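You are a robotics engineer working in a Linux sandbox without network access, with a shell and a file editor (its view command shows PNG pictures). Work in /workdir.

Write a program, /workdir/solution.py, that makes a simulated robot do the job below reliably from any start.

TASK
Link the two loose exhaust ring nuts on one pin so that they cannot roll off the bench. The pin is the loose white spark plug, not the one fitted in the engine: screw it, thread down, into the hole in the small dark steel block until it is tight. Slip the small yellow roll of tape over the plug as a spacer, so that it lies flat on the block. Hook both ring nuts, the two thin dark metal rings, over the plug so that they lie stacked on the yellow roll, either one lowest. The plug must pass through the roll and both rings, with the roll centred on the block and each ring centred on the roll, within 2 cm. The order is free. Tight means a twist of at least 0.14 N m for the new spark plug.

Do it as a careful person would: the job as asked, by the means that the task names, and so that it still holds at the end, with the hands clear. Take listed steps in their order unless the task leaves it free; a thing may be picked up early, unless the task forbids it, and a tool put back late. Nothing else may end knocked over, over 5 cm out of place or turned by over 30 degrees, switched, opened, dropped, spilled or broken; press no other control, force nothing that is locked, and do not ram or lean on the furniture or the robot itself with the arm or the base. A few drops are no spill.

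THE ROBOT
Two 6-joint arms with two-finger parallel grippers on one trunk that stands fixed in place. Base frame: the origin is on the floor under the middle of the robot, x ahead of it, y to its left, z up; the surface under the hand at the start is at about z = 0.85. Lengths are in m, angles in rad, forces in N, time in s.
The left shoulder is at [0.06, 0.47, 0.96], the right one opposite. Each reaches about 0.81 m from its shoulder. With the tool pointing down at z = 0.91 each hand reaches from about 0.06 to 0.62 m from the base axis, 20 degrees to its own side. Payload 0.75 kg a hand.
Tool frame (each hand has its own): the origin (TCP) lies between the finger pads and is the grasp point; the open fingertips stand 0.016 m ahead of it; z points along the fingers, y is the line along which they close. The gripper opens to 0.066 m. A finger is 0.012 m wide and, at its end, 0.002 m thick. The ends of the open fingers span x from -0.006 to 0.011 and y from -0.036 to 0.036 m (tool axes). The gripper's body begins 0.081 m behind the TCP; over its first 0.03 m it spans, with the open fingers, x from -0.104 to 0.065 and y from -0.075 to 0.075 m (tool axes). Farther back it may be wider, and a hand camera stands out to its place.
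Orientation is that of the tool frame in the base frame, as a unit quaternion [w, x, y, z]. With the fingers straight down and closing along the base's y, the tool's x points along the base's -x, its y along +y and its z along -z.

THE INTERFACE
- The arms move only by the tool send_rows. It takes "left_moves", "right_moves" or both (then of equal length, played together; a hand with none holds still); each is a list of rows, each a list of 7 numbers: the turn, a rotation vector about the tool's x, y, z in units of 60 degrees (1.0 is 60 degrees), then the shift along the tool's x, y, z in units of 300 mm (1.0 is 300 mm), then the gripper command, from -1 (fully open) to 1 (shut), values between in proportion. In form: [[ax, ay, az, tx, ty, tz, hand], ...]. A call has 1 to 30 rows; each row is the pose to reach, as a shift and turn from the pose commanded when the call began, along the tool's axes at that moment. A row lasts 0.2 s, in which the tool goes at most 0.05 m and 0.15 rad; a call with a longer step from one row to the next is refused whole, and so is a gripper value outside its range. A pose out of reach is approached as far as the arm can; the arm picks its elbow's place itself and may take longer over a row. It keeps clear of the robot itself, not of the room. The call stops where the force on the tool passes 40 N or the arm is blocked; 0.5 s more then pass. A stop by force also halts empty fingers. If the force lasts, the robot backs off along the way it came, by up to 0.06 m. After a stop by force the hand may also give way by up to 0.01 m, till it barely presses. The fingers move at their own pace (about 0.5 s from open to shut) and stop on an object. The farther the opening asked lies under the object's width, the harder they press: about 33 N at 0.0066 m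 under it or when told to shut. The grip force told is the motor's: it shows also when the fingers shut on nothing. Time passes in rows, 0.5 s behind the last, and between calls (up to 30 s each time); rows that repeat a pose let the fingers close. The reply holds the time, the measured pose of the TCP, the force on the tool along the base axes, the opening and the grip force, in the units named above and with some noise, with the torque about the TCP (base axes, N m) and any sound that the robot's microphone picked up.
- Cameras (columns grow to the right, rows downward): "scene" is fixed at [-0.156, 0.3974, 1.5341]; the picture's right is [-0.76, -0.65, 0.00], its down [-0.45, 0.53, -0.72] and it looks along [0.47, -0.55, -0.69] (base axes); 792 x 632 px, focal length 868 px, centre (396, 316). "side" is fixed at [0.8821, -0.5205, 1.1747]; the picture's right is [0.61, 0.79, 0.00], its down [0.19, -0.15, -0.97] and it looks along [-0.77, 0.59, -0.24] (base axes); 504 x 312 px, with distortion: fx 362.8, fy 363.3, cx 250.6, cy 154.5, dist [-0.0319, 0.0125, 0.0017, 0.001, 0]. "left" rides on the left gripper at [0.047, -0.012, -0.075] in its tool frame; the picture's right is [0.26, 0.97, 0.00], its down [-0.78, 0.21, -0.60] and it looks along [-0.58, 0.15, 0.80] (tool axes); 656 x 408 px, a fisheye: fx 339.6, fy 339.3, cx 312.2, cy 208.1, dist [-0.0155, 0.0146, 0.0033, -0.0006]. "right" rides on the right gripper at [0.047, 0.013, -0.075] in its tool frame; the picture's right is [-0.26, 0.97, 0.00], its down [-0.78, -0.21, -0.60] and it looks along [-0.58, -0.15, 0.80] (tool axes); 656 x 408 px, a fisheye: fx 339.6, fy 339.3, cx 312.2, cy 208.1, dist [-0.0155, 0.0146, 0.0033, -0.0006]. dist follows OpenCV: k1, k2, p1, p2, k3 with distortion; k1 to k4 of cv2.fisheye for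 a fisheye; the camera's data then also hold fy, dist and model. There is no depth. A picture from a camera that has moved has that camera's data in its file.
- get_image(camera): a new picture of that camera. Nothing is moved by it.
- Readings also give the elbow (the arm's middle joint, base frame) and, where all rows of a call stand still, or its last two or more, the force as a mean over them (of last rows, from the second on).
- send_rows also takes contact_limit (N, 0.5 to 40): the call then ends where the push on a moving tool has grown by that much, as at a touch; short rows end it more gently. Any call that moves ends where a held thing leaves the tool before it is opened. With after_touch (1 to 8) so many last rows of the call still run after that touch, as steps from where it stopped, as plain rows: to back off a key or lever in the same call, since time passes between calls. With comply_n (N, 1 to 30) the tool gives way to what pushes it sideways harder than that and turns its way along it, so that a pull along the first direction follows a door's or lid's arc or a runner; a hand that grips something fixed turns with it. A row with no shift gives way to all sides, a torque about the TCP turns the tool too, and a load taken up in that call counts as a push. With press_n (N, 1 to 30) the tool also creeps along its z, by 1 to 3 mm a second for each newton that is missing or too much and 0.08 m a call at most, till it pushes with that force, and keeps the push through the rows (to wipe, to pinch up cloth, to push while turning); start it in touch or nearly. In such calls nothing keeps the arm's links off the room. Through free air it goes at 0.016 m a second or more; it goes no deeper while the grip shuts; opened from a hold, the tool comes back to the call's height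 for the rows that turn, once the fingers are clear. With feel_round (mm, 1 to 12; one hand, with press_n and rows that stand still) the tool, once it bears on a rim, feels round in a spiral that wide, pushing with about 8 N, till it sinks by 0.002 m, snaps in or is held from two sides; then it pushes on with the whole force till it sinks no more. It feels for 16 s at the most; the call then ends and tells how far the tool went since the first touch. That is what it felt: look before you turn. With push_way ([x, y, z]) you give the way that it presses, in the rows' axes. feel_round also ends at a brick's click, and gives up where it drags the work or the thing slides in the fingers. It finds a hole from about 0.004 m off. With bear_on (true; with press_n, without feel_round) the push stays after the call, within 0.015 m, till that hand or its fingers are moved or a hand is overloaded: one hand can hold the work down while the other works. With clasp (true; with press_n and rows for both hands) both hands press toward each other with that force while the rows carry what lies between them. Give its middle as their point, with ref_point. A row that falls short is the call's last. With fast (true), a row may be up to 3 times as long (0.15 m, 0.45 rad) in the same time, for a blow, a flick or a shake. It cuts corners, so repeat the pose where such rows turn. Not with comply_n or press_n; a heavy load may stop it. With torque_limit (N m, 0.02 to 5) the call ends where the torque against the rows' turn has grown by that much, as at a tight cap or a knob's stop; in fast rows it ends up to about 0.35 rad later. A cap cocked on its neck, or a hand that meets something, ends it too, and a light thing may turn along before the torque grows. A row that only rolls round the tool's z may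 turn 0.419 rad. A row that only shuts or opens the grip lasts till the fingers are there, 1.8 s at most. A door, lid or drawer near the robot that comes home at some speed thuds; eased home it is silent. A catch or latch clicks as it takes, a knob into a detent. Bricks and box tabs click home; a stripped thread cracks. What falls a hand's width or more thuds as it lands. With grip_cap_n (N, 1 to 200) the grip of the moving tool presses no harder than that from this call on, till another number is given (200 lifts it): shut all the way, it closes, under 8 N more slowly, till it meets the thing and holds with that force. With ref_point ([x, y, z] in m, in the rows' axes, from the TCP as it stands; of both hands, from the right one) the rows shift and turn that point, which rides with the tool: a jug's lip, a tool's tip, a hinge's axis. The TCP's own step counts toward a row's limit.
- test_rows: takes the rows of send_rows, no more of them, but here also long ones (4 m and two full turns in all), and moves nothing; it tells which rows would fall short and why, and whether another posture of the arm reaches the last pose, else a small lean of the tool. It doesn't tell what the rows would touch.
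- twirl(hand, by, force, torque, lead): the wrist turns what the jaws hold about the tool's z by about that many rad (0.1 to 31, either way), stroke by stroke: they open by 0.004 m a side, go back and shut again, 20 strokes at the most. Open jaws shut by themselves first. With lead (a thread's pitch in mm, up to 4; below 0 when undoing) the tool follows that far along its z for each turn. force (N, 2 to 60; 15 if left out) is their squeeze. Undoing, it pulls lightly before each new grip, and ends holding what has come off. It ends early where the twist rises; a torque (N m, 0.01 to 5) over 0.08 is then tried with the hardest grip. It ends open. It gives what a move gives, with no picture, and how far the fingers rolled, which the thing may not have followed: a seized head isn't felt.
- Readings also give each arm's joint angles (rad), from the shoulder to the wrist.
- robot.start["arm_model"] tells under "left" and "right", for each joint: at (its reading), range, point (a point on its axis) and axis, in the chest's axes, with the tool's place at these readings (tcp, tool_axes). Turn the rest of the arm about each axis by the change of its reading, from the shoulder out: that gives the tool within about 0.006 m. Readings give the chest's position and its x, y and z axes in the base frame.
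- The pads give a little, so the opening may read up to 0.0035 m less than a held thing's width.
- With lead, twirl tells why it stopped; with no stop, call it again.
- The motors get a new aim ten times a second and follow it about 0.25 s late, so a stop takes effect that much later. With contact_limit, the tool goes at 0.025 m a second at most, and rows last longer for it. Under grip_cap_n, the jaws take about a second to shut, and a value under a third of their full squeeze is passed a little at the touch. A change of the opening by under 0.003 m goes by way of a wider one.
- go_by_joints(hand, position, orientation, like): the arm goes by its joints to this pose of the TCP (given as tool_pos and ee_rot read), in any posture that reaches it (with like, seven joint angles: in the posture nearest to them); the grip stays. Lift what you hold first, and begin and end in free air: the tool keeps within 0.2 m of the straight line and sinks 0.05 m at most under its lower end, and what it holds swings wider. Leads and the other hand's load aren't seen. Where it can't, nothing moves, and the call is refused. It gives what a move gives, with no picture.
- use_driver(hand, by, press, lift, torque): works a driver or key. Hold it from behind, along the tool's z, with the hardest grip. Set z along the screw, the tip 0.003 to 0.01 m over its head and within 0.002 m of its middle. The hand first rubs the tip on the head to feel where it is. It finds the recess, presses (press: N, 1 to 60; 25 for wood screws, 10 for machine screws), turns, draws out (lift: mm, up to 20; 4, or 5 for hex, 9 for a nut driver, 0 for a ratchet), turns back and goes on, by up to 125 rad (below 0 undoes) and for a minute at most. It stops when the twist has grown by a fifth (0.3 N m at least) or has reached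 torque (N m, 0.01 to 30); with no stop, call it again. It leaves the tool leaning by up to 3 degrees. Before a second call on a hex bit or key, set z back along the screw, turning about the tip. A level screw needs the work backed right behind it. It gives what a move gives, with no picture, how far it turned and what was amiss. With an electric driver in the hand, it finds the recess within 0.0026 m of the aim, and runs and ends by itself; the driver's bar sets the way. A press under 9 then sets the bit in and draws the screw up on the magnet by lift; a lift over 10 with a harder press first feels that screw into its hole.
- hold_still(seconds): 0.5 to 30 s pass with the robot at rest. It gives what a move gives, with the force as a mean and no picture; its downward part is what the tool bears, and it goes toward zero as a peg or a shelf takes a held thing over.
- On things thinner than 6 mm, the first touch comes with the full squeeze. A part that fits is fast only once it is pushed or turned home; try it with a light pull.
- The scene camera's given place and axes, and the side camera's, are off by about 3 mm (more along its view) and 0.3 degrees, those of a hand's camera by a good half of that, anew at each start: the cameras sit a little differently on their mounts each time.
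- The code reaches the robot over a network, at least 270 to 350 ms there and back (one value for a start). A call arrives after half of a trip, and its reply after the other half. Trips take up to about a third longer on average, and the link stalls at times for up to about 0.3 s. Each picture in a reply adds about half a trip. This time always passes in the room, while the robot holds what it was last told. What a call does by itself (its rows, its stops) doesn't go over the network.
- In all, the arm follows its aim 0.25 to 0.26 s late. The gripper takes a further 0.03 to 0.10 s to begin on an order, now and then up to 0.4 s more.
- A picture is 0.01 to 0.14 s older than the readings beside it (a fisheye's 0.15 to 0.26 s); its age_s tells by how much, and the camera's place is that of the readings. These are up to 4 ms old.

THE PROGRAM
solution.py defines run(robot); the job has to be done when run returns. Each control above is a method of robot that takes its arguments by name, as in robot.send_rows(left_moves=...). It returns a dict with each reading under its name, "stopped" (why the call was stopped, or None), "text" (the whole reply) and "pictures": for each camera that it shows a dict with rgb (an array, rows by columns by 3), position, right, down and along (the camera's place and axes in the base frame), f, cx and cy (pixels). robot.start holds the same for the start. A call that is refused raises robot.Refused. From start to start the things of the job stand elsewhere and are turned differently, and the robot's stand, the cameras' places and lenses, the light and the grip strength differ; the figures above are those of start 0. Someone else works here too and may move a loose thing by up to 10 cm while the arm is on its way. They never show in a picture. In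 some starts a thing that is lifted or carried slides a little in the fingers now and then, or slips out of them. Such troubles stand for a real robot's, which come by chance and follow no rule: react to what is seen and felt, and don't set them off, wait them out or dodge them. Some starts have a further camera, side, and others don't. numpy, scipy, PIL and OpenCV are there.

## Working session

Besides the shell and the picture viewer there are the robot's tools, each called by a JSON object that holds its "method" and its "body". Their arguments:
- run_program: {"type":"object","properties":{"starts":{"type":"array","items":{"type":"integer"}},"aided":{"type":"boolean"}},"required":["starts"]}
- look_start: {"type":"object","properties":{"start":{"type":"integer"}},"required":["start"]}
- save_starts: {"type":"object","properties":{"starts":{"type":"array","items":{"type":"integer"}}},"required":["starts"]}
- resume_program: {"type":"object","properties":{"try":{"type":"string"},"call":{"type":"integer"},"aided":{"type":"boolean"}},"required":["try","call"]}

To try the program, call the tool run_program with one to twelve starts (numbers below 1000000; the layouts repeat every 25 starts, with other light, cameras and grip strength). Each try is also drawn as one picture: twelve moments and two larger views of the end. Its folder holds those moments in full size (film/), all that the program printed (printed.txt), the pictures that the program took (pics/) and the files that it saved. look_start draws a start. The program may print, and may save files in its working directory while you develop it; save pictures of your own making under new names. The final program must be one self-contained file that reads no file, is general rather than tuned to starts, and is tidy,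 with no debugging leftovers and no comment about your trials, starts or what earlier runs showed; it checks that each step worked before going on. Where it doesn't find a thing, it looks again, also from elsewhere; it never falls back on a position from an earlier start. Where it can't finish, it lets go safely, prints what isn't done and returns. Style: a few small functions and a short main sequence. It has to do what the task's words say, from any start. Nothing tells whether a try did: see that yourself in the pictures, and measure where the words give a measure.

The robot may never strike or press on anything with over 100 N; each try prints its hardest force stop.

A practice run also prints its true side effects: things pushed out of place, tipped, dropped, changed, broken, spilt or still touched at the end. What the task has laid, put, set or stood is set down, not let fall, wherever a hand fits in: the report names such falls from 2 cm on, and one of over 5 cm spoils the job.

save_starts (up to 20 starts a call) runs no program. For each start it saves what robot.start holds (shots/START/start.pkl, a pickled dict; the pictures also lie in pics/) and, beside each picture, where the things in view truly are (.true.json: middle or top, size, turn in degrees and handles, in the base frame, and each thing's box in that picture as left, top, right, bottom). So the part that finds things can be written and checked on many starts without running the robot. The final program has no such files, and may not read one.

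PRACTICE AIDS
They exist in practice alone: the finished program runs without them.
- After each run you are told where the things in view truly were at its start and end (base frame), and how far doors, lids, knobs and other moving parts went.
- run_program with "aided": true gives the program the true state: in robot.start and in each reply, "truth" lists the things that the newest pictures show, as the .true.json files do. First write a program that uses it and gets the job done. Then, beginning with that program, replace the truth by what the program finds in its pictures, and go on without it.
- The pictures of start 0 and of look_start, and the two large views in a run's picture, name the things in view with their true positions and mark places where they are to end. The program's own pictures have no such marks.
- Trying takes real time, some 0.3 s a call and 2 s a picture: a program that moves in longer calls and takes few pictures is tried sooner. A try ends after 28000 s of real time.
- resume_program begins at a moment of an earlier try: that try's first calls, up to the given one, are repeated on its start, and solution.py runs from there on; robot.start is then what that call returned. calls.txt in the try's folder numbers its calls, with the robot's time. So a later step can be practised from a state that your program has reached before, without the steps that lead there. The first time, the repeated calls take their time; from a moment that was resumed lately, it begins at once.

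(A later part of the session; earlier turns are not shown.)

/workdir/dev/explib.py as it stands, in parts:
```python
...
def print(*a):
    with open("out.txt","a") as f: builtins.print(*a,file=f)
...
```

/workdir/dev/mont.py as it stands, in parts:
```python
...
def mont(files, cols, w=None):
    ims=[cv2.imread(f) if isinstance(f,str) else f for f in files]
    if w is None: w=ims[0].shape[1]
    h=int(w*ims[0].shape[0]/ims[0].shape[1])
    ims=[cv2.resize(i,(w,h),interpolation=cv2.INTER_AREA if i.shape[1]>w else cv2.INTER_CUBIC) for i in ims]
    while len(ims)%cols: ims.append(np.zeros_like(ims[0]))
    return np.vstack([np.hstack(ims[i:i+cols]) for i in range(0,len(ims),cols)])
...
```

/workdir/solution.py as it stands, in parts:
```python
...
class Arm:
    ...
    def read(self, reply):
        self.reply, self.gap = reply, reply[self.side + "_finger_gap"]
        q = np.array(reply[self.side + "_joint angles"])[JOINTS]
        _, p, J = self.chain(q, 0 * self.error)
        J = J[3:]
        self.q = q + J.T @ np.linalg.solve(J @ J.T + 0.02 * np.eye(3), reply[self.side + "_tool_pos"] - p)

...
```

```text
truly, at the end (base frame, m): spark plug stand middle [0.37, -0.03, 0.861], turned 162.0 degrees; insulating tape middle [0.371, -0.029, 0.881], turned 111.0 degrees; exhaust ring nut middle [0.37, -0.029, 0.895], turned -62.0 degrees; exhaust ring nut middle [0.368, -0.031, 0.904], turned -150.0 degrees; air box cover middle [0.397, 0.288, 1.079], turned -91.0 degrees; black air filter middle [0.396, 0.287, 1.068], turned -91.0 degrees; flywheel middle [0.341, 0.369, 0.924], turned to 0.4 degrees (shut 0.0, open 360.0); drive sprocket middle [0.339, 0.257, 0.929], turned to 0.0 degrees (shut 0.0, open 360.0); gear lever middle [0.316, 0.275, 0.865], turned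 to -0.0 degrees (shut 0.0, open 24.0); oil filler cap middle [0.456, 0.228, 1.029], turned -90.0 degrees; moped engine middle [0.425, 0.32, 0.953], turned -90.0 degrees; sale page middle [0.424, -0.265, 0.85], its own corners [[0.276, -0.118, 0.85], [0.272, -0.408, 0.854], [0.572, -0.412, 0.85], [0.576, -0.122, 0.85]], 100% lying open; advert page middle [0.387, 0.29, 0.85], its own corners [[0.246, 0.408, 0.85], [0.239, 0.183, 0.853], [0.528, 0.173, 0.85], [0.536, 0.397, 0.85]], 100% lying open; rusty footrest bar middle [0.382, 0.527, 0.859], turned -90.0 degrees; brake arm middle [0.562, 0.344, 1.033], turned to -0.0 degrees (shut 0.0, open 25.0); yellow-edged page middle [0.407, 0.189, 0.85], its own corners [[0.29, 0.341, 0.85], [0.274, 0.052, 0.85], [0.523, 0.037, 0.85], [0.54, 0.327, 0.85]], 100% lying open
truly, parts that move: drive sprocket turns from 0 (shut) to 360 (open) degrees: 0 at the start, 0 to 0 on the way, 0 at the end; gear lever turns from 0 (shut) to 24 (open) degrees: -0 at the start, -0 to -0 on the way, -0 at the end; flywheel turns from 0 (shut) to 360 (open) degrees: 0.4 at the start, 0.4 to 0.4 on the way, 0.4 at the end; brake arm turns from 0 (shut) to 25 (open) degrees: -0 at the start, -0 to -0 on the way, -0 at the end; right red clip turns from 0 (shut) to 80 (open) degrees: -0 at the start, -0 to -0 on the way, -0 at the end; left red clip turns from 0 (shut) to 80 (open) degrees: -0 at the start, -0 to -0 on the way, -0 at the end; yellow latch turns from 0 (shut) to 80 (open) degrees: -0 at the start, -0 to -0 on the way, -0 at the end; tool box lid turns from 0 (shut) to 100 (open) degrees: -0 at the start, -0 to -0 on the way, -0 at the end
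Done.

start 219: the program ran to its end; ended at 1263 s after 555 calls; force stops 0; side effects: none; picture: runs/031_start219/film.png
truly, at the start (base frame, m): spark plug stand middle [0.442, -0.034, 0.861], turned -11.0 degrees; insulating tape middle [0.62, -0.18, 0.86], turned -21.0 degrees; exhaust ring nut middle [0.378, 0.097, 0.855], turned 167.0 degrees; exhaust ring nut middle [0.366, 0.14, 0.855], turned 142.0 degrees; new spark plug middle [0.39, -0.15, 0.887], turned -90.0 degrees; air box cover middle [0.447, 0.288, 1.079], turned -91.0 degrees; black air filter middle [0.446, 0.287, 1.068], turned -91.0 degrees; drive sprocket middle [0.389, 0.257, 0.929], turned to 0.0 degrees (shut 0.0, open 360.0); oil filler cap middle [0.506, 0.228, 1.029], turned -90.0 degrees; gear lever middle [0.366, 0.275, 0.865], turned to -0.0 degrees (shut 0.0, open 24.0); yellow-edged page middle [0.457, 0.189, 0.85], its own corners [[0.34, 0.341, 0.85], [0.324, 0.051, 0.85], [0.573, 0.037, 0.85], [0.59, 0.327, 0.85]], 100% lying open; sale page middle [0.474, -0.265, 0.85], its own corners [[0.326, -0.118, 0.85], [0.322, -0.407, 0.854], [0.621, -0.413, 0.85], [0.626, -0.123, 0.85]], 100% lying open; moped engine middle [0.475, 0.32, 0.953], turned -90.0 degrees; flywheel middle [0.391, 0.369, 0.924], turned to 0.4 degrees (shut 0.0, open 360.0); advert page middle [0.437, 0.29, 0.85], its own corners [[0.296, 0.408, 0.85], [0.289, 0.183, 0.853], [0.578, 0.173, 0.85], [0.586, 0.397, 0.85]], 100% lying open; black saddle middle [0.657, 0.054, 0.986], turned -90.0 degrees
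truly, at the end (base frame, m): spark plug stand middle [0.443, -0.036, 0.861], turned -17.0 degrees; insulating tape middle [0.438, -0.04, 0.881], turned 15.0 degrees; exhaust ring nut middle [0.438, -0.04, 0.895], turned 166.0 degrees; exhaust ring nut middle [0.44, -0.037, 0.904], turned -172.0 degrees; air box cover middle [0.447, 0.288, 1.079], turned -91.0 degrees; black air filter middle [0.446, 0.287, 1.068], turned -91.0 degrees; flywheel middle [0.391, 0.369, 0.924], turned to 0.4 degrees (shut 0.0, open 360.0); drive sprocket middle [0.389, 0.257, 0.929], turned to 0.0 degrees (shut 0.0, open 360.0); gear lever middle [0.366, 0.275, 0.865], turned to -0.0 degrees (shut 0.0, open 24.0); moped engine middle [0.475, 0.32, 0.953], turned -90.0 degrees; oil filler cap middle [0.506, 0.228, 1.029], turned -90.0 degrees; sale page middle [0.473, -0.266, 0.85], its own corners [[0.326, -0.118, 0.85], [0.321, -0.408, 0.854], [0.621, -0.413, 0.85], [0.626, -0.123, 0.85]], 100% lying open; advert page middle [0.437, 0.29, 0.85], its own corners [[0.297, 0.408, 0.85], [0.289, 0.183, 0.853], [0.578, 0.172, 0.85], [0.586, 0.397, 0.85]], 100% lying open; rusty footrest bar middle [0.432, 0.527, 0.859], turned -90.0 degrees
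truly, parts that move: drive sprocket turns from 0 (shut) to 360 (open) degrees: 0 at the start, 0 to 0 on the way, 0 at the end; gear lever turns from 0 (shut) to 24 (open) degrees: -0 at the start, -0 to -0 on the way, -0 at the end; flywheel turns from 0 (shut) to 360 (open) degrees: 0.4 at the start, 0.4 to 0.4 on the way, 0.4 at the end; brake arm turns from 0 (shut) to 25 (open) degrees: -0 at the start, -0 to -0 on the way, -0 at the end; left red clip turns from 0 (shut) to 80 (open) degrees: -0 at the start, -0 to -0 on the way, -0 at the end; right red clip turns from 0 (shut) to 80 (open) degrees: -0 at the start, -0 to -0 on the way, -0 at the end; yellow latch turns from 0 (shut) to 80 (open) degrees: -0 at the start, -0 to -0 on the way, -0 at the end; tool box lid turns from 0 (shut) to 100 (open) degrees: -0 at the start, -0 to -0 on the way, -0 at the end
Setback: the tape has slipped out of the fingers
Setback: the ring does not lie on the stack
Setback: the ring is not where it was
Done.

start 220: the program ran to its end; ended at 890 s after 380 calls; force stops 0; side effects: none; picture: runs/031_start220/film.png
truly, at the start (base frame, m): spark plug stand middle [0.454, -0.002, 0.861], turned -120.0 degrees; insulating tape middle [0.506, -0.221, 0.86], turned -53.0 degrees; exhaust ring nut middle [0.378, 0.147, 0.855], turned 167.0 degrees; exhaust ring nut middle [0.366, 0.19, 0.855], turned 142.0 degrees; new spark plug middle [0.39, -0.1, 0.887], turned -90.0 degrees; drive sprocket middle [0.389, 0.307, 0.929], turned to 0.0 degrees (shut 0.0, open 360.0); air box cover middle [0.447, 0.338, 1.079], turned -91.0 degrees; black air filter middle [0.446, 0.337, 1.068], turned -91.0 degrees; oil filler cap middle [0.506, 0.278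, 1.029], turned -90.0 degrees; sale page middle [0.474, -0.215, 0.85], its own corners [[0.326, -0.068, 0.85], [0.322, -0.357, 0.854], [0.621, -0.363, 0.85], [0.626, -0.073, 0.85]], 100% lying open; gear lever middle [0.366, 0.325, 0.865], turned to -0.0 degrees (shut 0.0, open 24.0); yellow-edged page middle [0.457, 0.239, 0.85], its own corners [[0.34, 0.391, 0.85], [0.324, 0.101, 0.85], [0.573, 0.087, 0.85], [0.59, 0.377, 0.85]], 100% lying open; moped engine middle [0.475, 0.37, 0.953], turned -90.0 degrees; flywheel middle [0.391, 0.419, 0.924], turned to 0.4 degrees (shut 0.0, open 360.0); advert page middle [0.437, 0.34, 0.85], its own corners [[0.296, 0.458, 0.85], [0.289, 0.233, 0.853], [0.578, 0.223, 0.85], [0.586, 0.447, 0.85]], 100% lying open; black saddle middle [0.657, 0.104, 0.986], turned -90.0 degrees
truly, at the end (base frame, m): spark plug stand middle [0.453, -0.006, 0.861], turned -156.0 degrees; insulating tape middle [0.455, -0.004, 0.881], turned -32.0 degrees; exhaust ring nut middle [0.452, 0.006, 0.895], turned 178.0 degrees; exhaust ring nut middle [0.456, -0.002, 0.904], turned 68.0 degrees; air box cover middle [0.447, 0.338, 1.079], turned -91.0 degrees; drive sprocket middle [0.389, 0.307, 0.929], turned to 0.0 degrees (shut 0.0, open 360.0); gear lever middle [0.366, 0.325, 0.865], turned to -0.0 degrees (shut 0.0, open 24.0); oil filler cap middle [0.506, 0.278, 1.029], turned -90.0 degrees; moped engine middle [0.475, 0.37, 0.953], turned -90.0 degrees; advert page middle [0.437, 0.34, 0.85], its own corners [[0.296, 0.458, 0.85], [0.289, 0.233, 0.853], [0.578, 0.222, 0.85], [0.586, 0.447, 0.85]], 100% lying open; sale page middle [0.474, -0.215, 0.85], its own corners [[0.326, -0.068, 0.85], [0.322, -0.357, 0.854], [0.621, -0.363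, 0.85], [0.626, -0.073, 0.85]], 100% lying open; yellow-edged page middle [0.457, 0.239, 0.852], its own corners [[0.341, 0.391, 0.854], [0.324, 0.104, 0.85], [0.573, 0.087, 0.85], [0.59, 0.377, 0.85]], 100% lying open
truly, parts that move: drive sprocket turns from 0 (shut) to 360 (open) degrees: 0 at the start, 0 to 0 on the way, 0 at the end; gear lever turns from 0 (shut) to 24 (open) degrees: -0 at the start, -0 to -0 on the way, -0 at the end; flywheel turns from 0 (shut) to 360 (open) degrees: 0.4 at the start, 0.4 to 0.4 on the way, 0.4 at the end; brake arm turns from 0 (shut) to 25 (open) degrees: -0 at the start, -0 to -0 on the way, -0 at the end; yellow latch turns from 0 (shut) to 80 (open) degrees: -0 at the start, -0 to -0 on the way, -0 at the end; left red clip turns from 0 (shut) to 80 (open) degrees: -0 at the start, -0 to -0 on the way, -0 at the end; right red clip turns from 0 (shut) to 80 (open) degrees: -0 at the start, -0 to -0 on the way, -0 at the end; tool box lid turns from 0 (shut) to 100 (open) degrees: -0 at the start, -0 to -0 on the way, -0 at the end
Setback: the fingers have missed the ring
Done.

start 221: the program ran to its end; ended at 706 s after 292 calls; force stops 0; side effects: none; picture: runs/031_start221/film.png
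truly, at the start (base frame, m): spark plug stand middle [0.423, 0.024, 0.861], turned -110.0 degrees; insulating tape middle [0.659, -0.111, 0.86], turned -110.0 degrees; exhaust ring nut middle [0.402, 0.121, 0.855], turned -9.0 degrees; exhaust ring nut middle [0.416, 0.19, 0.855], turned 142.0 degrees; drive sprocket middle [0.439, 0.307, 0.929], turned to 0.0 degrees (shut 0.0, open 360.0); black air filter middle [0.496, 0.337, 1.068], turned -91.0 degrees; air box cover middle [0.497, 0.338, 1.079], turned -91.0 degrees; new spark plug middle [0.44, -0.1, 0.887], turned -90.0 degrees; oil filler cap middle [0.556, 0.278, 1.029], turned -90.0 degrees; gear lever middle [0.416, 0.325, 0.865], turned to -0.0 degrees (shut 0.0, open 24.0); yellow-edged page middle [0.507, 0.239, 0.85], its own corners [[0.39, 0.391, 0.85], [0.374, 0.101, 0.85], [0.623, 0.087, 0.85], [0.64, 0.377, 0.85]], 100% lying open; flywheel middle [0.441, 0.419, 0.924], turned to 0.4 degrees (shut 0.0, open 360.0); moped engine middle [0.525, 0.37, 0.953], turned -90.0 degrees; advert page middle [0.487, 0.34, 0.85], its own corners [[0.346, 0.458, 0.85], [0.339, 0.233, 0.853], [0.628, 0.223, 0.85], [0.636, 0.447, 0.85]], 100% lying open; sale page middle [0.524, -0.215, 0.85], its own corners [[0.376, -0.068, 0.85], [0.372, -0.357, 0.854], [0.671, -0.363, 0.85], [0.676, -0.073, 0.85]], 100% lying open; black saddle middle [0.711, 0.105, 0.986], turned -91.0 degrees
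truly, at the end (base frame, m): spark plug stand middle [0.419, 0.026, 0.861], turned -137.0 degrees; insulating tape middle [0.42, 0.028, 0.881], turned -78.0 degrees; exhaust ring nut middle [0.42, 0.026, 0.895], turned -44.0 degrees; exhaust ring nut middle [0.42, 0.024, 0.904], turned 55.0 degrees; air box cover middle [0.497, 0.338, 1.079], turned -91.0 degrees; black air filter middle [0.496, 0.337, 1.068], turned -91.0 degrees; drive sprocket middle [0.439, 0.307, 0.929], turned to 0.0 degrees (shut 0.0, open 360.0); flywheel middle [0.441, 0.419, 0.924], turned to 0.4 degrees (shut 0.0, open 360.0); gear lever middle [0.416, 0.325, 0.865], turned to -0.0 degrees (shut 0.0, open 24.0); oil filler cap middle [0.556, 0.278, 1.029], turned -90.0 degrees; moped engine middle [0.525, 0.37, 0.953], turned -90.0 degrees
truly, parts that move: drive sprocket turns from 0 (shut) to 360 (open) degrees: 0 at the start, 0 to 0 on the way, 0 at the end; gear lever turns from 0 (shut) to 24 (open) degrees: -0 at the start, -0 to -0 on the way, -0 at the end; flywheel turns from 0 (shut) to 360 (open) degrees: 0.4 at the start, 0.4 to 0.4 on the way, 0.4 at the end; brake arm turns from 0 (shut) to 25 (open) degrees: -0 at the start, -0 to -0 on the way, -0 at the end; right red clip turns from 0 (shut) to 80 (open) degrees: -0 at the start, -0 to -0 on the way, -0 at the end; left red clip turns from 0 (shut) to 80 (open) degrees: -0 at the start, -0 to -0 on the way, -0 at the end; yellow latch turns from 0 (shut) to 80 (open) degrees: -0 at the start, -0 to -0 on the way, -0 at the end; tool box lid turns from 0 (shut) to 100 (open) degrees: -0 at the start, -0 to -0 on the way, -0 at the end
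Done.

start 222: the program ran to its end; ended at 772 s after 387 calls; force stops 0; side effects: none; picture: runs/031_start222/film.png
truly, at the start (base frame, m): spark plug stand middle [0.364, -0.051, 0.861], turned -57.0 degrees; insulating tape middle [0.478, -0.073, 0.859], turned 132.0 degrees; exhaust ring nut middle [0.282, 0.053, 0.854], turned -66.0 degrees; exhaust ring nut middle [0.292, 0.138, 0.855], turned -153.0 degrees; air box cover middle [0.397, 0.288, 1.079], turned -91.0 degrees; black air filter middle [0.396, 0.287, 1.068], turned -91.0 degrees; drive sprocket middle [0.339, 0.257, 0.929], turned to 0.0 degrees (shut 0.0, open 360.0); oil filler cap middle [0.456, 0.228, 1.029], turned -90.0 degrees; new spark plug middle [0.34, -0.15, 0.887], turned -90.0 degrees; gear lever middle [0.316, 0.275, 0.865], turned to -0.0 degrees (shut 0.0, open 24.0); yellow-edged page middle [0.407, 0.189, 0.85], its own corners [[0.29, 0.341, 0.85], [0.274, 0.052, 0.85], [0.523, 0.037, 0.85], [0.54, 0.327, 0.85]], 100% lying open; moped engine middle [0.425, 0.32, 0.953], turned -90.0 degrees; sale page middle [0.424, -0.265, 0.85], its own corners [[0.276, -0.118, 0.85], [0.272, -0.407, 0.854], [0.571, -0.413, 0.85], [0.576, -0.123, 0.85]], 100% lying open; flywheel middle [0.341, 0.369, 0.924], turned to 0.4 degrees (shut 0.0, open 360.0); advert page middle [0.387, 0.29, 0.85], its own corners [[0.246, 0.408, 0.85], [0.239, 0.183, 0.853], [0.528, 0.173, 0.85], [0.536, 0.397, 0.85]], 100% lying open; black saddle middle [0.609, 0.055, 0.986], turned -91.0 degrees
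truly, at the end (base frame, m): spark plug stand middle [0.36, -0.056, 0.861], turned -61.0 degrees; insulating tape middle [0.361, -0.056, 0.881], turned 93.0 degrees; exhaust ring nut middle [0.361, -0.055, 0.895], turned -81.0 degrees; exhaust ring nut middle [0.361, -0.056, 0.904], turned 161.0 degrees; air box cover middle [0.397, 0.288, 1.079], turned -91.0 degrees; black air filter middle [0.396, 0.287, 1.068], turned -91.0 degrees; flywheel middle [0.341, 0.369, 0.924], turned to 0.4 degrees (shut 0.0, open 360.0); drive sprocket middle [0.339, 0.257, 0.929], turned to 0.0 degrees (shut 0.0, open 360.0); gear lever middle [0.316, 0.275, 0.865], turned to -0.0 degrees (shut 0.0, open 24.0); oil filler cap middle [0.456, 0.228, 1.029], turned -90.0 degrees; moped engine middle [0.425, 0.32, 0.953], turned -90.0 degrees; sale page middle [0.424, -0.265, 0.85], its own corners [[0.276, -0.118, 0.85], [0.272, -0.407, 0.854], [0.571, -0.413, 0.85], [0.576, -0.123, 0.85]], 100% lying open; advert page middle [0.387, 0.29, 0.85], its own corners [[0.246, 0.408, 0.85], [0.239, 0.183, 0.853], [0.528, 0.173, 0.85], [0.536, 0.397, 0.85]], 100% lying open; rusty footrest bar middle [0.382, 0.527, 0.859], turned -90.0 degrees; brake arm middle [0.562, 0.344, 1.033], turned to -0.0 degrees (shut 0.0, open 25.0); yellow-edged page middle [0.407, 0.189, 0.85], its own corners [[0.29, 0.341, 0.85], [0.274, 0.052, 0.85], [0.523, 0.037, 0.85], [0.54, 0.327, 0.85]], 100% lying open
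truly, parts that move: drive sprocket turns from 0 (shut) to 360 (open) degrees: 0 at the start, 0 to 0 on the way, 0 at the end; gear lever turns from 0 (shut) to 24 (open) degrees: -0 at the start, -0 to -0 on the way, -0 at the end; flywheel turns from 0 (shut) to 360 (open) degrees: 0.4 at the start, 0.4 to 0.4 on the way, 0.4 at the end; brake arm turns from 0 (shut) to 25 (open) degrees: -0 at the start, -0 to -0 on the way, -0 at the end; yellow latch turns from 0 (shut) to 80 (open) degrees: -0 at the start, -0 to -0 on the way, -0 at the end; right red clip turns from 0 (shut) to 80 (open) degrees: -0 at the start, -0 to -0 on the way, -0 at the end; left red clip turns from 0 (shut) to 80 (open) degrees: -0 at the start, -0 to -0 on the way, -0 at the end; tool box lid turns from 0 (shut) to 100 (open) degrees: -0 at the start, -0 to -0 on the way, -0 at the end
Done.

start 223: the program ran to its end; ended at 681 s after 326 calls; force stops 0; side effects: none; picture: runs/031_start223/film.png
truly, at the start (base frame, m): spark plug stand middle [0.431, -0.064, 0.861], turned 77.0 degrees; insulating tape middle [0.512, -0.275, 0.86], turned -30.0 degrees; exhaust ring nut middle [0.428, 0.097, 0.855], turned 167.0 degrees; exhaust ring nut middle [0.416, 0.14, 0.855], turned 142.0 degrees; new spark plug middle [0.44, -0.15, 0.887], turned -90.0 degrees; drive sprocket middle [0.439, 0.257, 0.929], turned to 0.0 degrees (shut 0.0, open 360.0); black air filter middle [0.496, 0.287, 1.068], turned -91.0 degrees; air box cover middle [0.497, 0.288, 1.079], turned -91.0 degrees; oil filler cap middle [0.556, 0.228, 1.029], turned -90.0 degrees; gear lever middle [0.416, 0.275, 0.865], turned to -0.0 degrees (shut 0.0, open 24.0); yellow-edged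 page middle [0.507, 0.189, 0.85], its own corners [[0.39, 0.341, 0.85], [0.374, 0.051, 0.85], [0.623, 0.037, 0.85], [0.64, 0.327, 0.85]], 100% lying open; sale page middle [0.524, -0.265, 0.85], its own corners [[0.376, -0.118, 0.85], [0.372, -0.407, 0.854], [0.671, -0.413, 0.85], [0.676, -0.123, 0.85]], 100% lying open; flywheel middle [0.441, 0.369, 0.924], turned to 0.4 degrees (shut 0.0, open 360.0); advert page middle [0.487, 0.29, 0.85], its own corners [[0.346, 0.408, 0.85], [0.339, 0.183, 0.853], [0.628, 0.173, 0.85], [0.636, 0.397, 0.85]], 100% lying open; moped engine middle [0.525, 0.32, 0.953], turned -90.0 degrees; black saddle middle [0.707, 0.054, 0.986], turned -90.0 degrees
truly, at the end (base frame, m): spark plug stand middle [0.432, -0.064, 0.861], turned 69.0 degrees; insulating tape middle [0.432, -0.063, 0.881], turned 2.0 degrees; exhaust ring nut middle [0.433, -0.062, 0.895], turned 152.0 degrees; exhaust ring nut middle [0.433, -0.063, 0.904], turned 51.0 degrees; air box cover middle [0.497, 0.288, 1.079], turned -91.0 degrees; black air filter middle [0.495, 0.287, 1.068], turned -91.0 degrees; flywheel middle [0.441, 0.369, 0.924], turned to 0.4 degrees (shut 0.0, open 360.0); drive sprocket middle [0.439, 0.257, 0.929], turned to 0.0 degrees (shut 0.0, open 360.0); gear lever middle [0.416, 0.275, 0.865], turned to -0.0 degrees (shut 0.0, open 24.0); moped engine middle [0.525, 0.32, 0.953], turned -90.0 degrees; sale page middle [0.524, -0.265, 0.85], its own corners [[0.376, -0.118, 0.85], [0.372, -0.408, 0.854], [0.672, -0.412, 0.85], [0.676, -0.122, 0.85]], 100% lying open; oil filler cap middle [0.556, 0.228, 1.029], turned -90.0 degrees
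truly, parts that move: drive sprocket turns from 0 (shut) to 360 (open) degrees: 0 at the start, 0 to 0 on the way, 0 at the end; gear lever turns from 0 (shut) to 24 (open) degrees: -0 at the start, -0 to -0 on the way, -0 at the end; flywheel turns from 0 (shut) to 360 (open) degrees: 0.4 at the start, 0.4 to 0.4 on the way, 0.4 at the end; left red clip turns from 0 (shut) to 80 (open) degrees: -0 at the start, -0 to -0 on the way, -0 at the end; yellow latch turns from 0 (shut) to 80 (open) degrees: -0 at the start, -0 to -0 on the way, -0 at the end; right red clip turns from 0 (shut) to 80 (open) degrees: -0 at the start, -0 to -0 on the way, -0 at the end; tool box lid turns from 0 (shut) to 100 (open) degrees: -0 at the start, -0 to -0 on the way, -0 at the end; clear organiser cover turns from 0 (shut) to 85 (open) degrees: -0 at the start, -0 to -0 on the way, -0 at the end
Done.

start 224: the program ran to its end; ended at 644 s after 297 calls; force stops 0; side effects: none; picture: runs/031_start224/film.png
truly, at the start (base frame, m): spark plug stand middle [0.436, -0.062, 0.861], turned -143.0 degrees; insulating tape middle [0.614, -0.242, 0.86], turned 167.0 degrees; exhaust ring nut middle [0.395, 0.069, 0.855], turned -160.0 degrees; exhaust ring nut middle [0.416, 0.14, 0.855], turned 142.0 degrees; new spark plug middle [0.44, -0.15, 0.887], turned -90.0 degrees; drive sprocket middle [0.439, 0.257, 0.929], turned to 0.0 degrees (shut 0.0, open 360.0); sale page middle [0.524, -0.265, 0.85], its own corners [[0.376, -0.118, 0.85], [0.372, -0.407, 0.854], [0.671, -0.413, 0.85], [0.676, -0.123, 0.85]], 100% lying open; black air filter middle [0.496, 0.287, 1.068], turned -91.0 degrees; air box cover middle [0.497, 0.288, 1.079], turned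 -91.0 degrees; oil filler cap middle [0.556, 0.228, 1.029], turned -90.0 degrees; gear lever middle [0.416, 0.275, 0.865], turned to -0.0 degrees (shut 0.0, open 24.0); yellow-edged page middle [0.507, 0.189, 0.85], its own corners [[0.39, 0.341, 0.85], [0.374, 0.052, 0.85], [0.623, 0.037, 0.85], [0.64, 0.327, 0.85]], 100% lying open; flywheel middle [0.441, 0.369, 0.924], turned to 0.4 degrees (shut 0.0, open 360.0); advert page middle [0.487, 0.29, 0.85], its own corners [[0.346, 0.408, 0.85], [0.339, 0.183, 0.853], [0.628, 0.173, 0.85], [0.636, 0.397, 0.85]], 100% lying open; moped engine middle [0.525, 0.32, 0.953], turned -90.0 degrees; left red clip middle [0.771, -0.199, 0.954], turned to -0.0 degrees (shut 0.0, open 80.0)
truly, at the end (base frame, m): spark plug stand middle [0.435, -0.065, 0.861], turned -147.0 degrees; insulating tape middle [0.437, -0.065, 0.881], turned -168.0 degrees; exhaust ring nut middle [0.436, -0.065, 0.895], turned -148.0 degrees; exhaust ring nut middle [0.434, -0.064, 0.904], turned 60.0 degrees; air box cover middle [0.497, 0.288, 1.079], turned -91.0 degrees; black air filter middle [0.496, 0.287, 1.068], turned -91.0 degrees; flywheel middle [0.441, 0.369, 0.924], turned to 0.4 degrees (shut 0.0, open 360.0); drive sprocket middle [0.439, 0.257, 0.929], turned to 0.0 degrees (shut 0.0, open 360.0); gear lever middle [0.416, 0.275, 0.865], turned to -0.0 degrees (shut 0.0, open 24.0); moped engine middle [0.525, 0.32, 0.953], turned -90.0 degrees; oil filler cap middle [0.556, 0.228, 1.029], turned -90.0 degrees; sale page middle [0.524, -0.265, 0.85], its own corners [[0.376, -0.118, 0.85], [0.372, -0.408, 0.854], [0.672, -0.413, 0.85], [0.676, -0.123, 0.85]], 100% lying open
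truly, parts that move: drive sprocket turns from 0 (shut) to 360 (open) degrees: 0 at the start, 0 to 0 on the way, 0 at the end; gear lever turns from 0 (shut) to 24 (open) degrees: -0 at the start, -0 to -0 on the way, -0 at the end; flywheel turns from 0 (shut) to 360 (open) degrees: 0.4 at the start, 0.4 to 0.4 on the way, 0.4 at the end; left red clip turns from 0 (shut) to 80 (open) degrees: -0 at the start, -0 to -0 on the way, -0 at the end; brake arm turns from 0 (shut) to 25 (open) degrees: -0 at the start, -0 to -0 on the way, -0 at the end; yellow latch turns from 0 (shut) to 80 (open) degrees: -0 at the start, -0 to -0 on the way, -0 at the end; right red clip turns from 0 (shut) to 80 (open) degrees: -0 at the start, -0 to -0 on the way, -0 at the end; tool box lid turns from 0 (shut) to 100 (open) degrees: -0 at the start, -0 to -0 on the way, -0 at the end
Done.
```

```bash
cd /workdir && cmp solution.py dev/final_v27.py && echo same && wc -l solution.py && python3 -c "import ast;ast.parse(open('solution.py').read());print('parses')" && grep -n "open(\|imwrite\|np.save\|pickle\|truth" solution.py; ls -d runs/031* ; ls runs/031_start213/ runs/031_start213/film; cat dev/mont.py
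```

```text
same
1194 solution.py
parses
runs/031_start213
runs/031_start214
runs/031_start215
runs/031_start216
runs/031_start217
runs/031_start218
runs/031_start219
runs/031_start220
runs/031_start221
runs/031_start222
runs/031_start223
runs/031_start224
runs/031_start213/:
calls.txt
film
film.png
pics
printed.txt
solution.py

runs/031_start213/film:
00_0s.png
01_26s.png
02_55s.png
03_113s.png
04_141s.png
05_180s.png
06_226s.png
07_291s.png
08_368s.png
09_459s.png
10_570s.png
11_673s.png
import cv2, numpy as np, sys
def mont(files, cols, w=None):
    ims=[cv2.imread(f) if isinstance(f,str) else f for f in files]
    if w is None: w=ims[0].shape[1]
    h=int(w*ims[0].shape[0]/ims[0].shape[1])
    ims=[cv2.resize(i,(w,h),interpolation=cv2.INTER_AREA if i.shape[1]>w else cv2.INTER_CUBIC) for i in ims]
    while len(ims)%cols: ims.append(np.zeros_like(ims[0]))
    return np.vstack([np.hstack(ims[i:i+cols]) for i in range(0,len(ims),cols)])
if __name__=='__main__':
    cv2.imwrite(sys.argv[1],mont(sys.argv[4:],int(sys.argv[2]),int(sys.argv[3])))
```

```bash
cd /workdir && for d in runs/031_start2*/; do echo "== $d"; cat $d/printed.txt; done
```

```text
== runs/031_start213/
Done.
== runs/031_start214/
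Done.
== runs/031_start215/
Setback: the tape has slipped out of the fingers
Done.
== runs/031_start216/
Setback: the arm has not followed
Setback: the arm has not followed
Done.
== runs/031_start217/
Done.
== runs/031_start218/
Done.
== runs/031_start219/
Setback: the tape has slipped out of the fingers
Setback: the ring does not lie on the stack
Setback: the ring is not where it was
Done.
== runs/031_start220/
Setback: the fingers have missed the ring
Done.
== runs/031_start221/
Done.
== runs/031_start222/
Done.
== runs/031_start223/
Done.
== runs/031_start224/
Done.
```

```bash
cd /workdir && python3 dev/mont.py dev/end031_a.png 3 640 runs/031_start21[3-8]/film/11_*.png && python3 dev/mont.py dev/end031_b.png 3 640 runs/031_start219/film/11_*.png runs/031_start22*/film/11_*.png && grep -n "has not followed" -B14 -A3 solution.py | head -80
```

```text
182-            R, p = self.nominal(ends)
183-            longest_turn = 0.4 if np.allclose(ends[0, :5], ends[1, :5], atol=1e-6) else 0.135
184-            steps = max(np.linalg.norm(p[1] - p[0]) / 0.04, np.linalg.norm(turn_vector(R[0].T @ R[1])) / longest_turn)
185-            self.rows += [(command, self.opening) for command in np.linspace(*ends, int(steps) + 2)[1:]]
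186-
187-    def go(self, free=True, squeeze=200):
188-        """Send the planned rows. Moves in free air show what else the joints are off by."""
189-        rows, self.rows = self.rows, []
190-        for k in range(0, len(rows), 30):
191-            commands, openings = map(np.array, zip(*rows[k:k + 30]))
192-            R0, p0 = self.nominal(self.command)
193-            R, p = self.nominal(commands)
194-            moves = np.c_[turn_vector(R0.T @ R) / np.radians(60), (p - p0) @ R0 / 0.3, 1 - 2 * openings / JAW]
195-            self.read(self.robot.send_rows(**{self.side + "_moves": moves.tolist()}, grip_cap_n=squeeze))
196:            fault = self.reply["stopped"] or abs(commands[-1] - self.q).max() > 0.15 and "the arm has not followed"
197-            self.command = self.q.copy() if fault else commands[-1]
198-            if self.held and self.gap < self.held_gap - 0.004:
199-                name, self.held_gap, self.held = self.held.name, self.gap, self.held if self.gap > 0.005 else None
```

View /workdir/dev/end031_a.png

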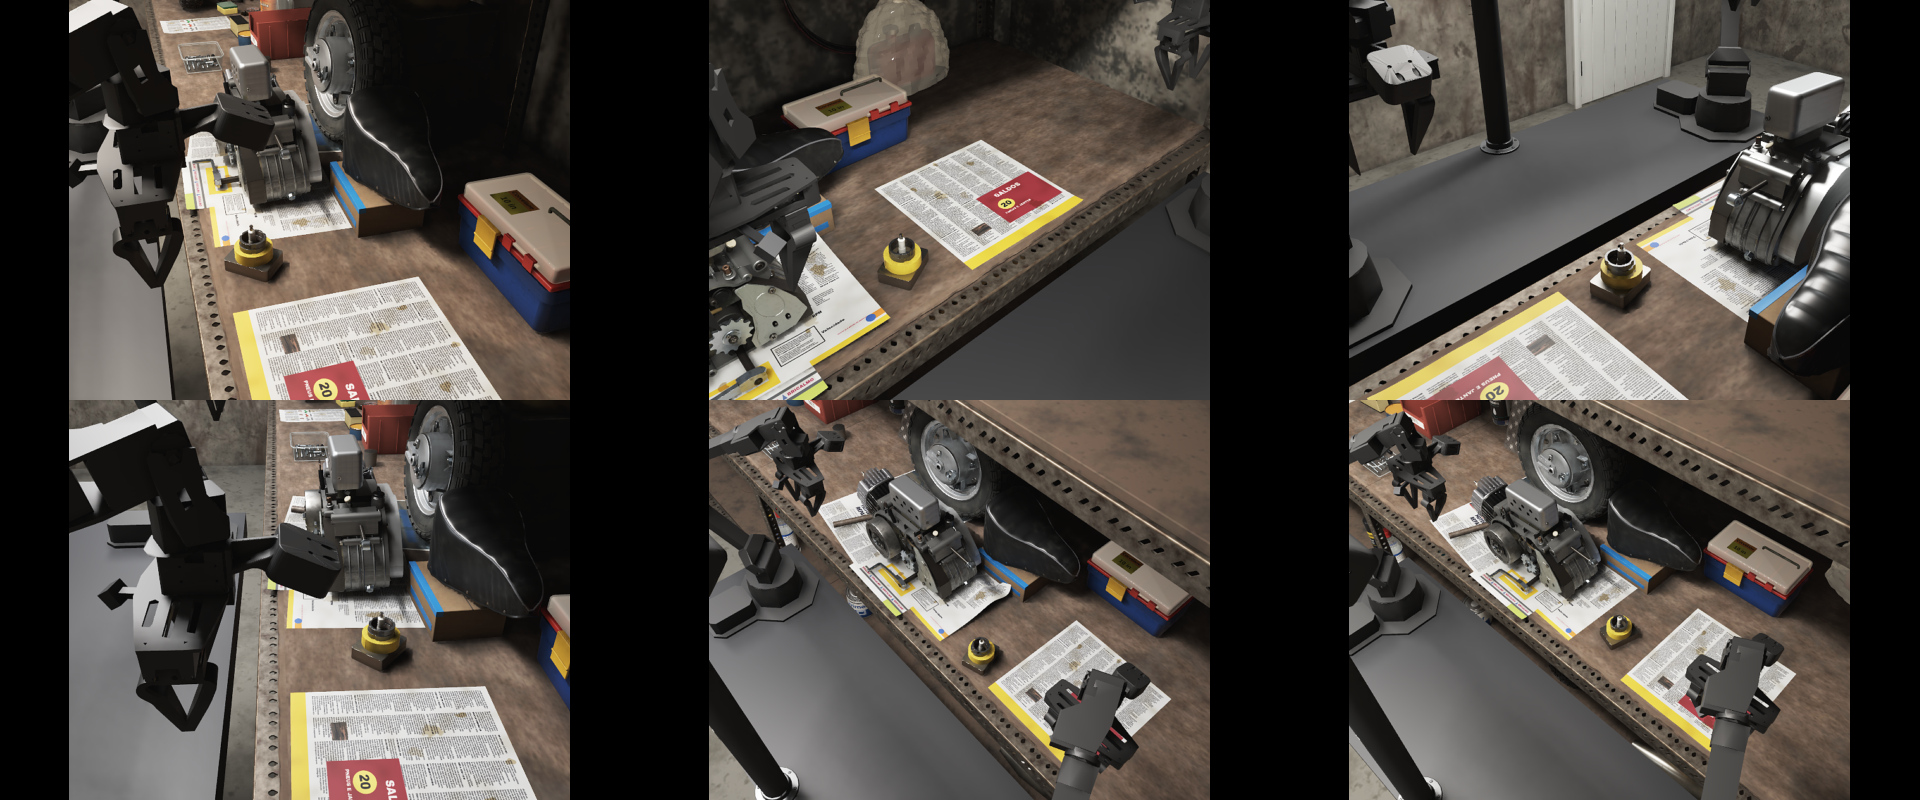

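View /workdir/dev/end031_b.png

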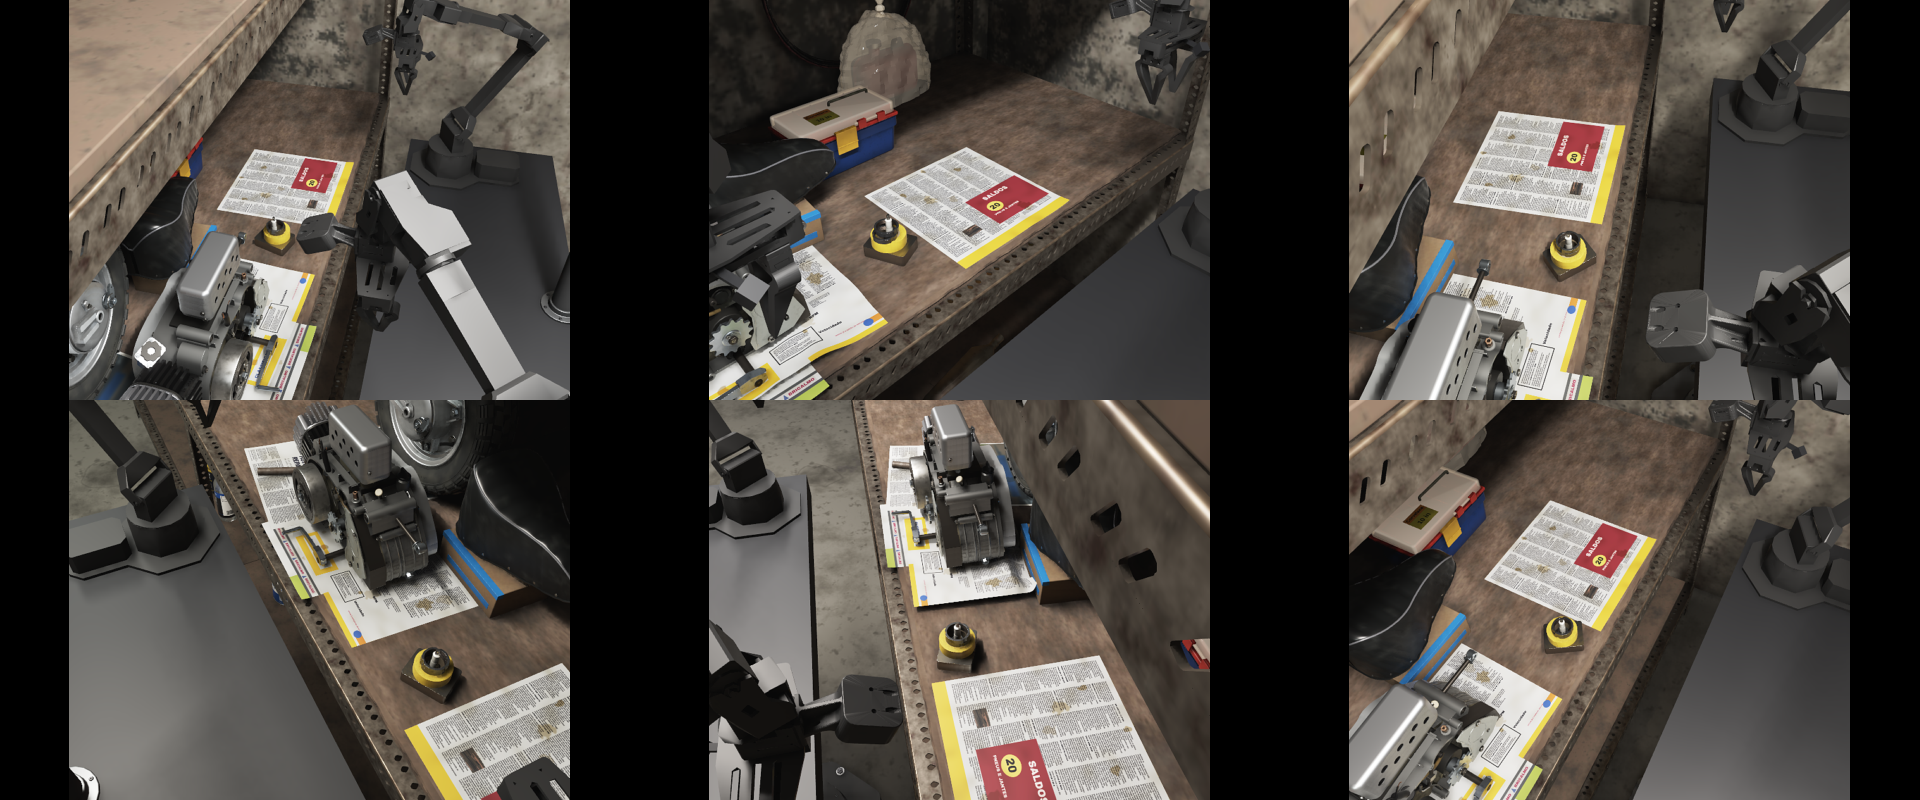

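```bash
cd /workdir && python3 - <<'E'
import cv2,glob,numpy as np,sys
sys.path.insert(0,'dev')
from mont import mont
# centres of the stack in the 640x400 tiles
c={213:(253,250),214:(263,258),215:(340,270),216:(380,240),217:(341,253),218:(340,230),219:(275,233),220:(249,238),221:(290,253),222:(433,268),223:(318,240),224:(281,232)}
out=[]
for s,(x,y) in c.items():
    im=cv2.imread(glob.glob(f'runs/031_start{s}/film/11_*.png')[0]);k=im.shape[1]/640
    X,Y,r=int(x*k),int(y*k),int(42*k)
    t=cv2.resize(im[Y-r:Y+r,X-r:X+r],(400,400),interpolation=cv2.INTER_CUBIC)
    t=(255*(t/255.)**0.7).astype(np.uint8)
    cv2.putText(t,str(s),(5,25),0,0.9,(0,255,0),2);out.append(t)
cv2.imwrite('dev/end031_z.png',mont(out,4,400))
fs=[]
for s in (214,220,223):
    fs+= [glob.glob(f'runs/031_start{s}/film/00_*.png')[0],glob.glob(f'runs/031_start{s}/film/11_*.png')[0]]
cv2.imwrite('dev/end031_p.png',mont(fs,2,900))
E
head -c 1500 runs/031_start216/calls.txt; wc -l runs/031_start216/calls.txt; ls runs/031_start216/film; ls runs/031_start216/pics | wc -l
```

```text
1 2.7 s send_rows
2 5.3 s send_rows
3 5.6 s get_image
4 7.4 s send_rows
5 7.7 s get_image
6 9.4 s send_rows
7 9.7 s get_image
8 11.5 s send_rows
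9 11.8 s get_image
10 13.6 s send_rows
11 13.9 s get_image
12 16.8 s send_rows
13 17.1 s get_image
14 20.5 s send_rows
15 20.8 s get_image
16 23.3 s send_rows
17 23.5 s get_image
18 26.1 s send_rows
19 26.5 s get_image
20 30.6 s send_rows
21 30.9 s get_image
22 34.2 s send_rows
23 34.5 s get_image
24 37.4 s send_rows
25 39.0 s send_rows
26 39.3 s get_image
27 41.1 s send_rows
28 41.4 s get_image
29 43.1 s send_rows
30 43.4 s get_image
31 45.1 s send_rows
32 45.5 s get_image
33 47.2 s send_rows
34 47.5 s get_image
35 49.0 s send_rows
36 49.3 s get_image
37 53.3 s send_rows
38 53.5 s get_image
39 55.9 s send_rows
40 56.2 s get_image
41 59.6 s send_rows
42 59.9 s get_image
43 63.2 s send_rows
44 63.5 s get_image
45 68.1 s send_rows
46 68.4 s get_image
47 71.7 s send_rows
48 72.0 s get_image
49 74.2 s send_rows
50 74.5 s get_image
51 76.3 s send_rows
52 76.5 s get_image
53 110.0 s send_rows
54 110.4 s get_image
55 112.5 s send_rows
56 113.7 s send_rows
57 115.1 s send_rows
58 116.5 s send_rows
59 118.5 s send_rows
60 121.9 s send_rows
61 122.2 s get_image
62 123.7 s send_rows
63 125.3 s send_rows
64 126.7 s send_rows
65 128.1 s send_rows
66 129.3 s send_rows
67 130.5 s send_rows
68 131.7 s send_rows
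69 132.9 s send_rows
70 134.0 s send_rows
71 135.2 s send_rows
72 136.8 s send_rows
73 138.1 s send_rows
74 139.5 s send_rows
75 141.1 s sen500 runs/031_start216/calls.txt
00_0s.png
01_37s.png
02_63s.png
03_130s.png
04_192s.png
05_238s.png
06_367s.png
07_471s.png
08_647s.png
09_883s.png
10_981s.png
11_1092s.png
214
```

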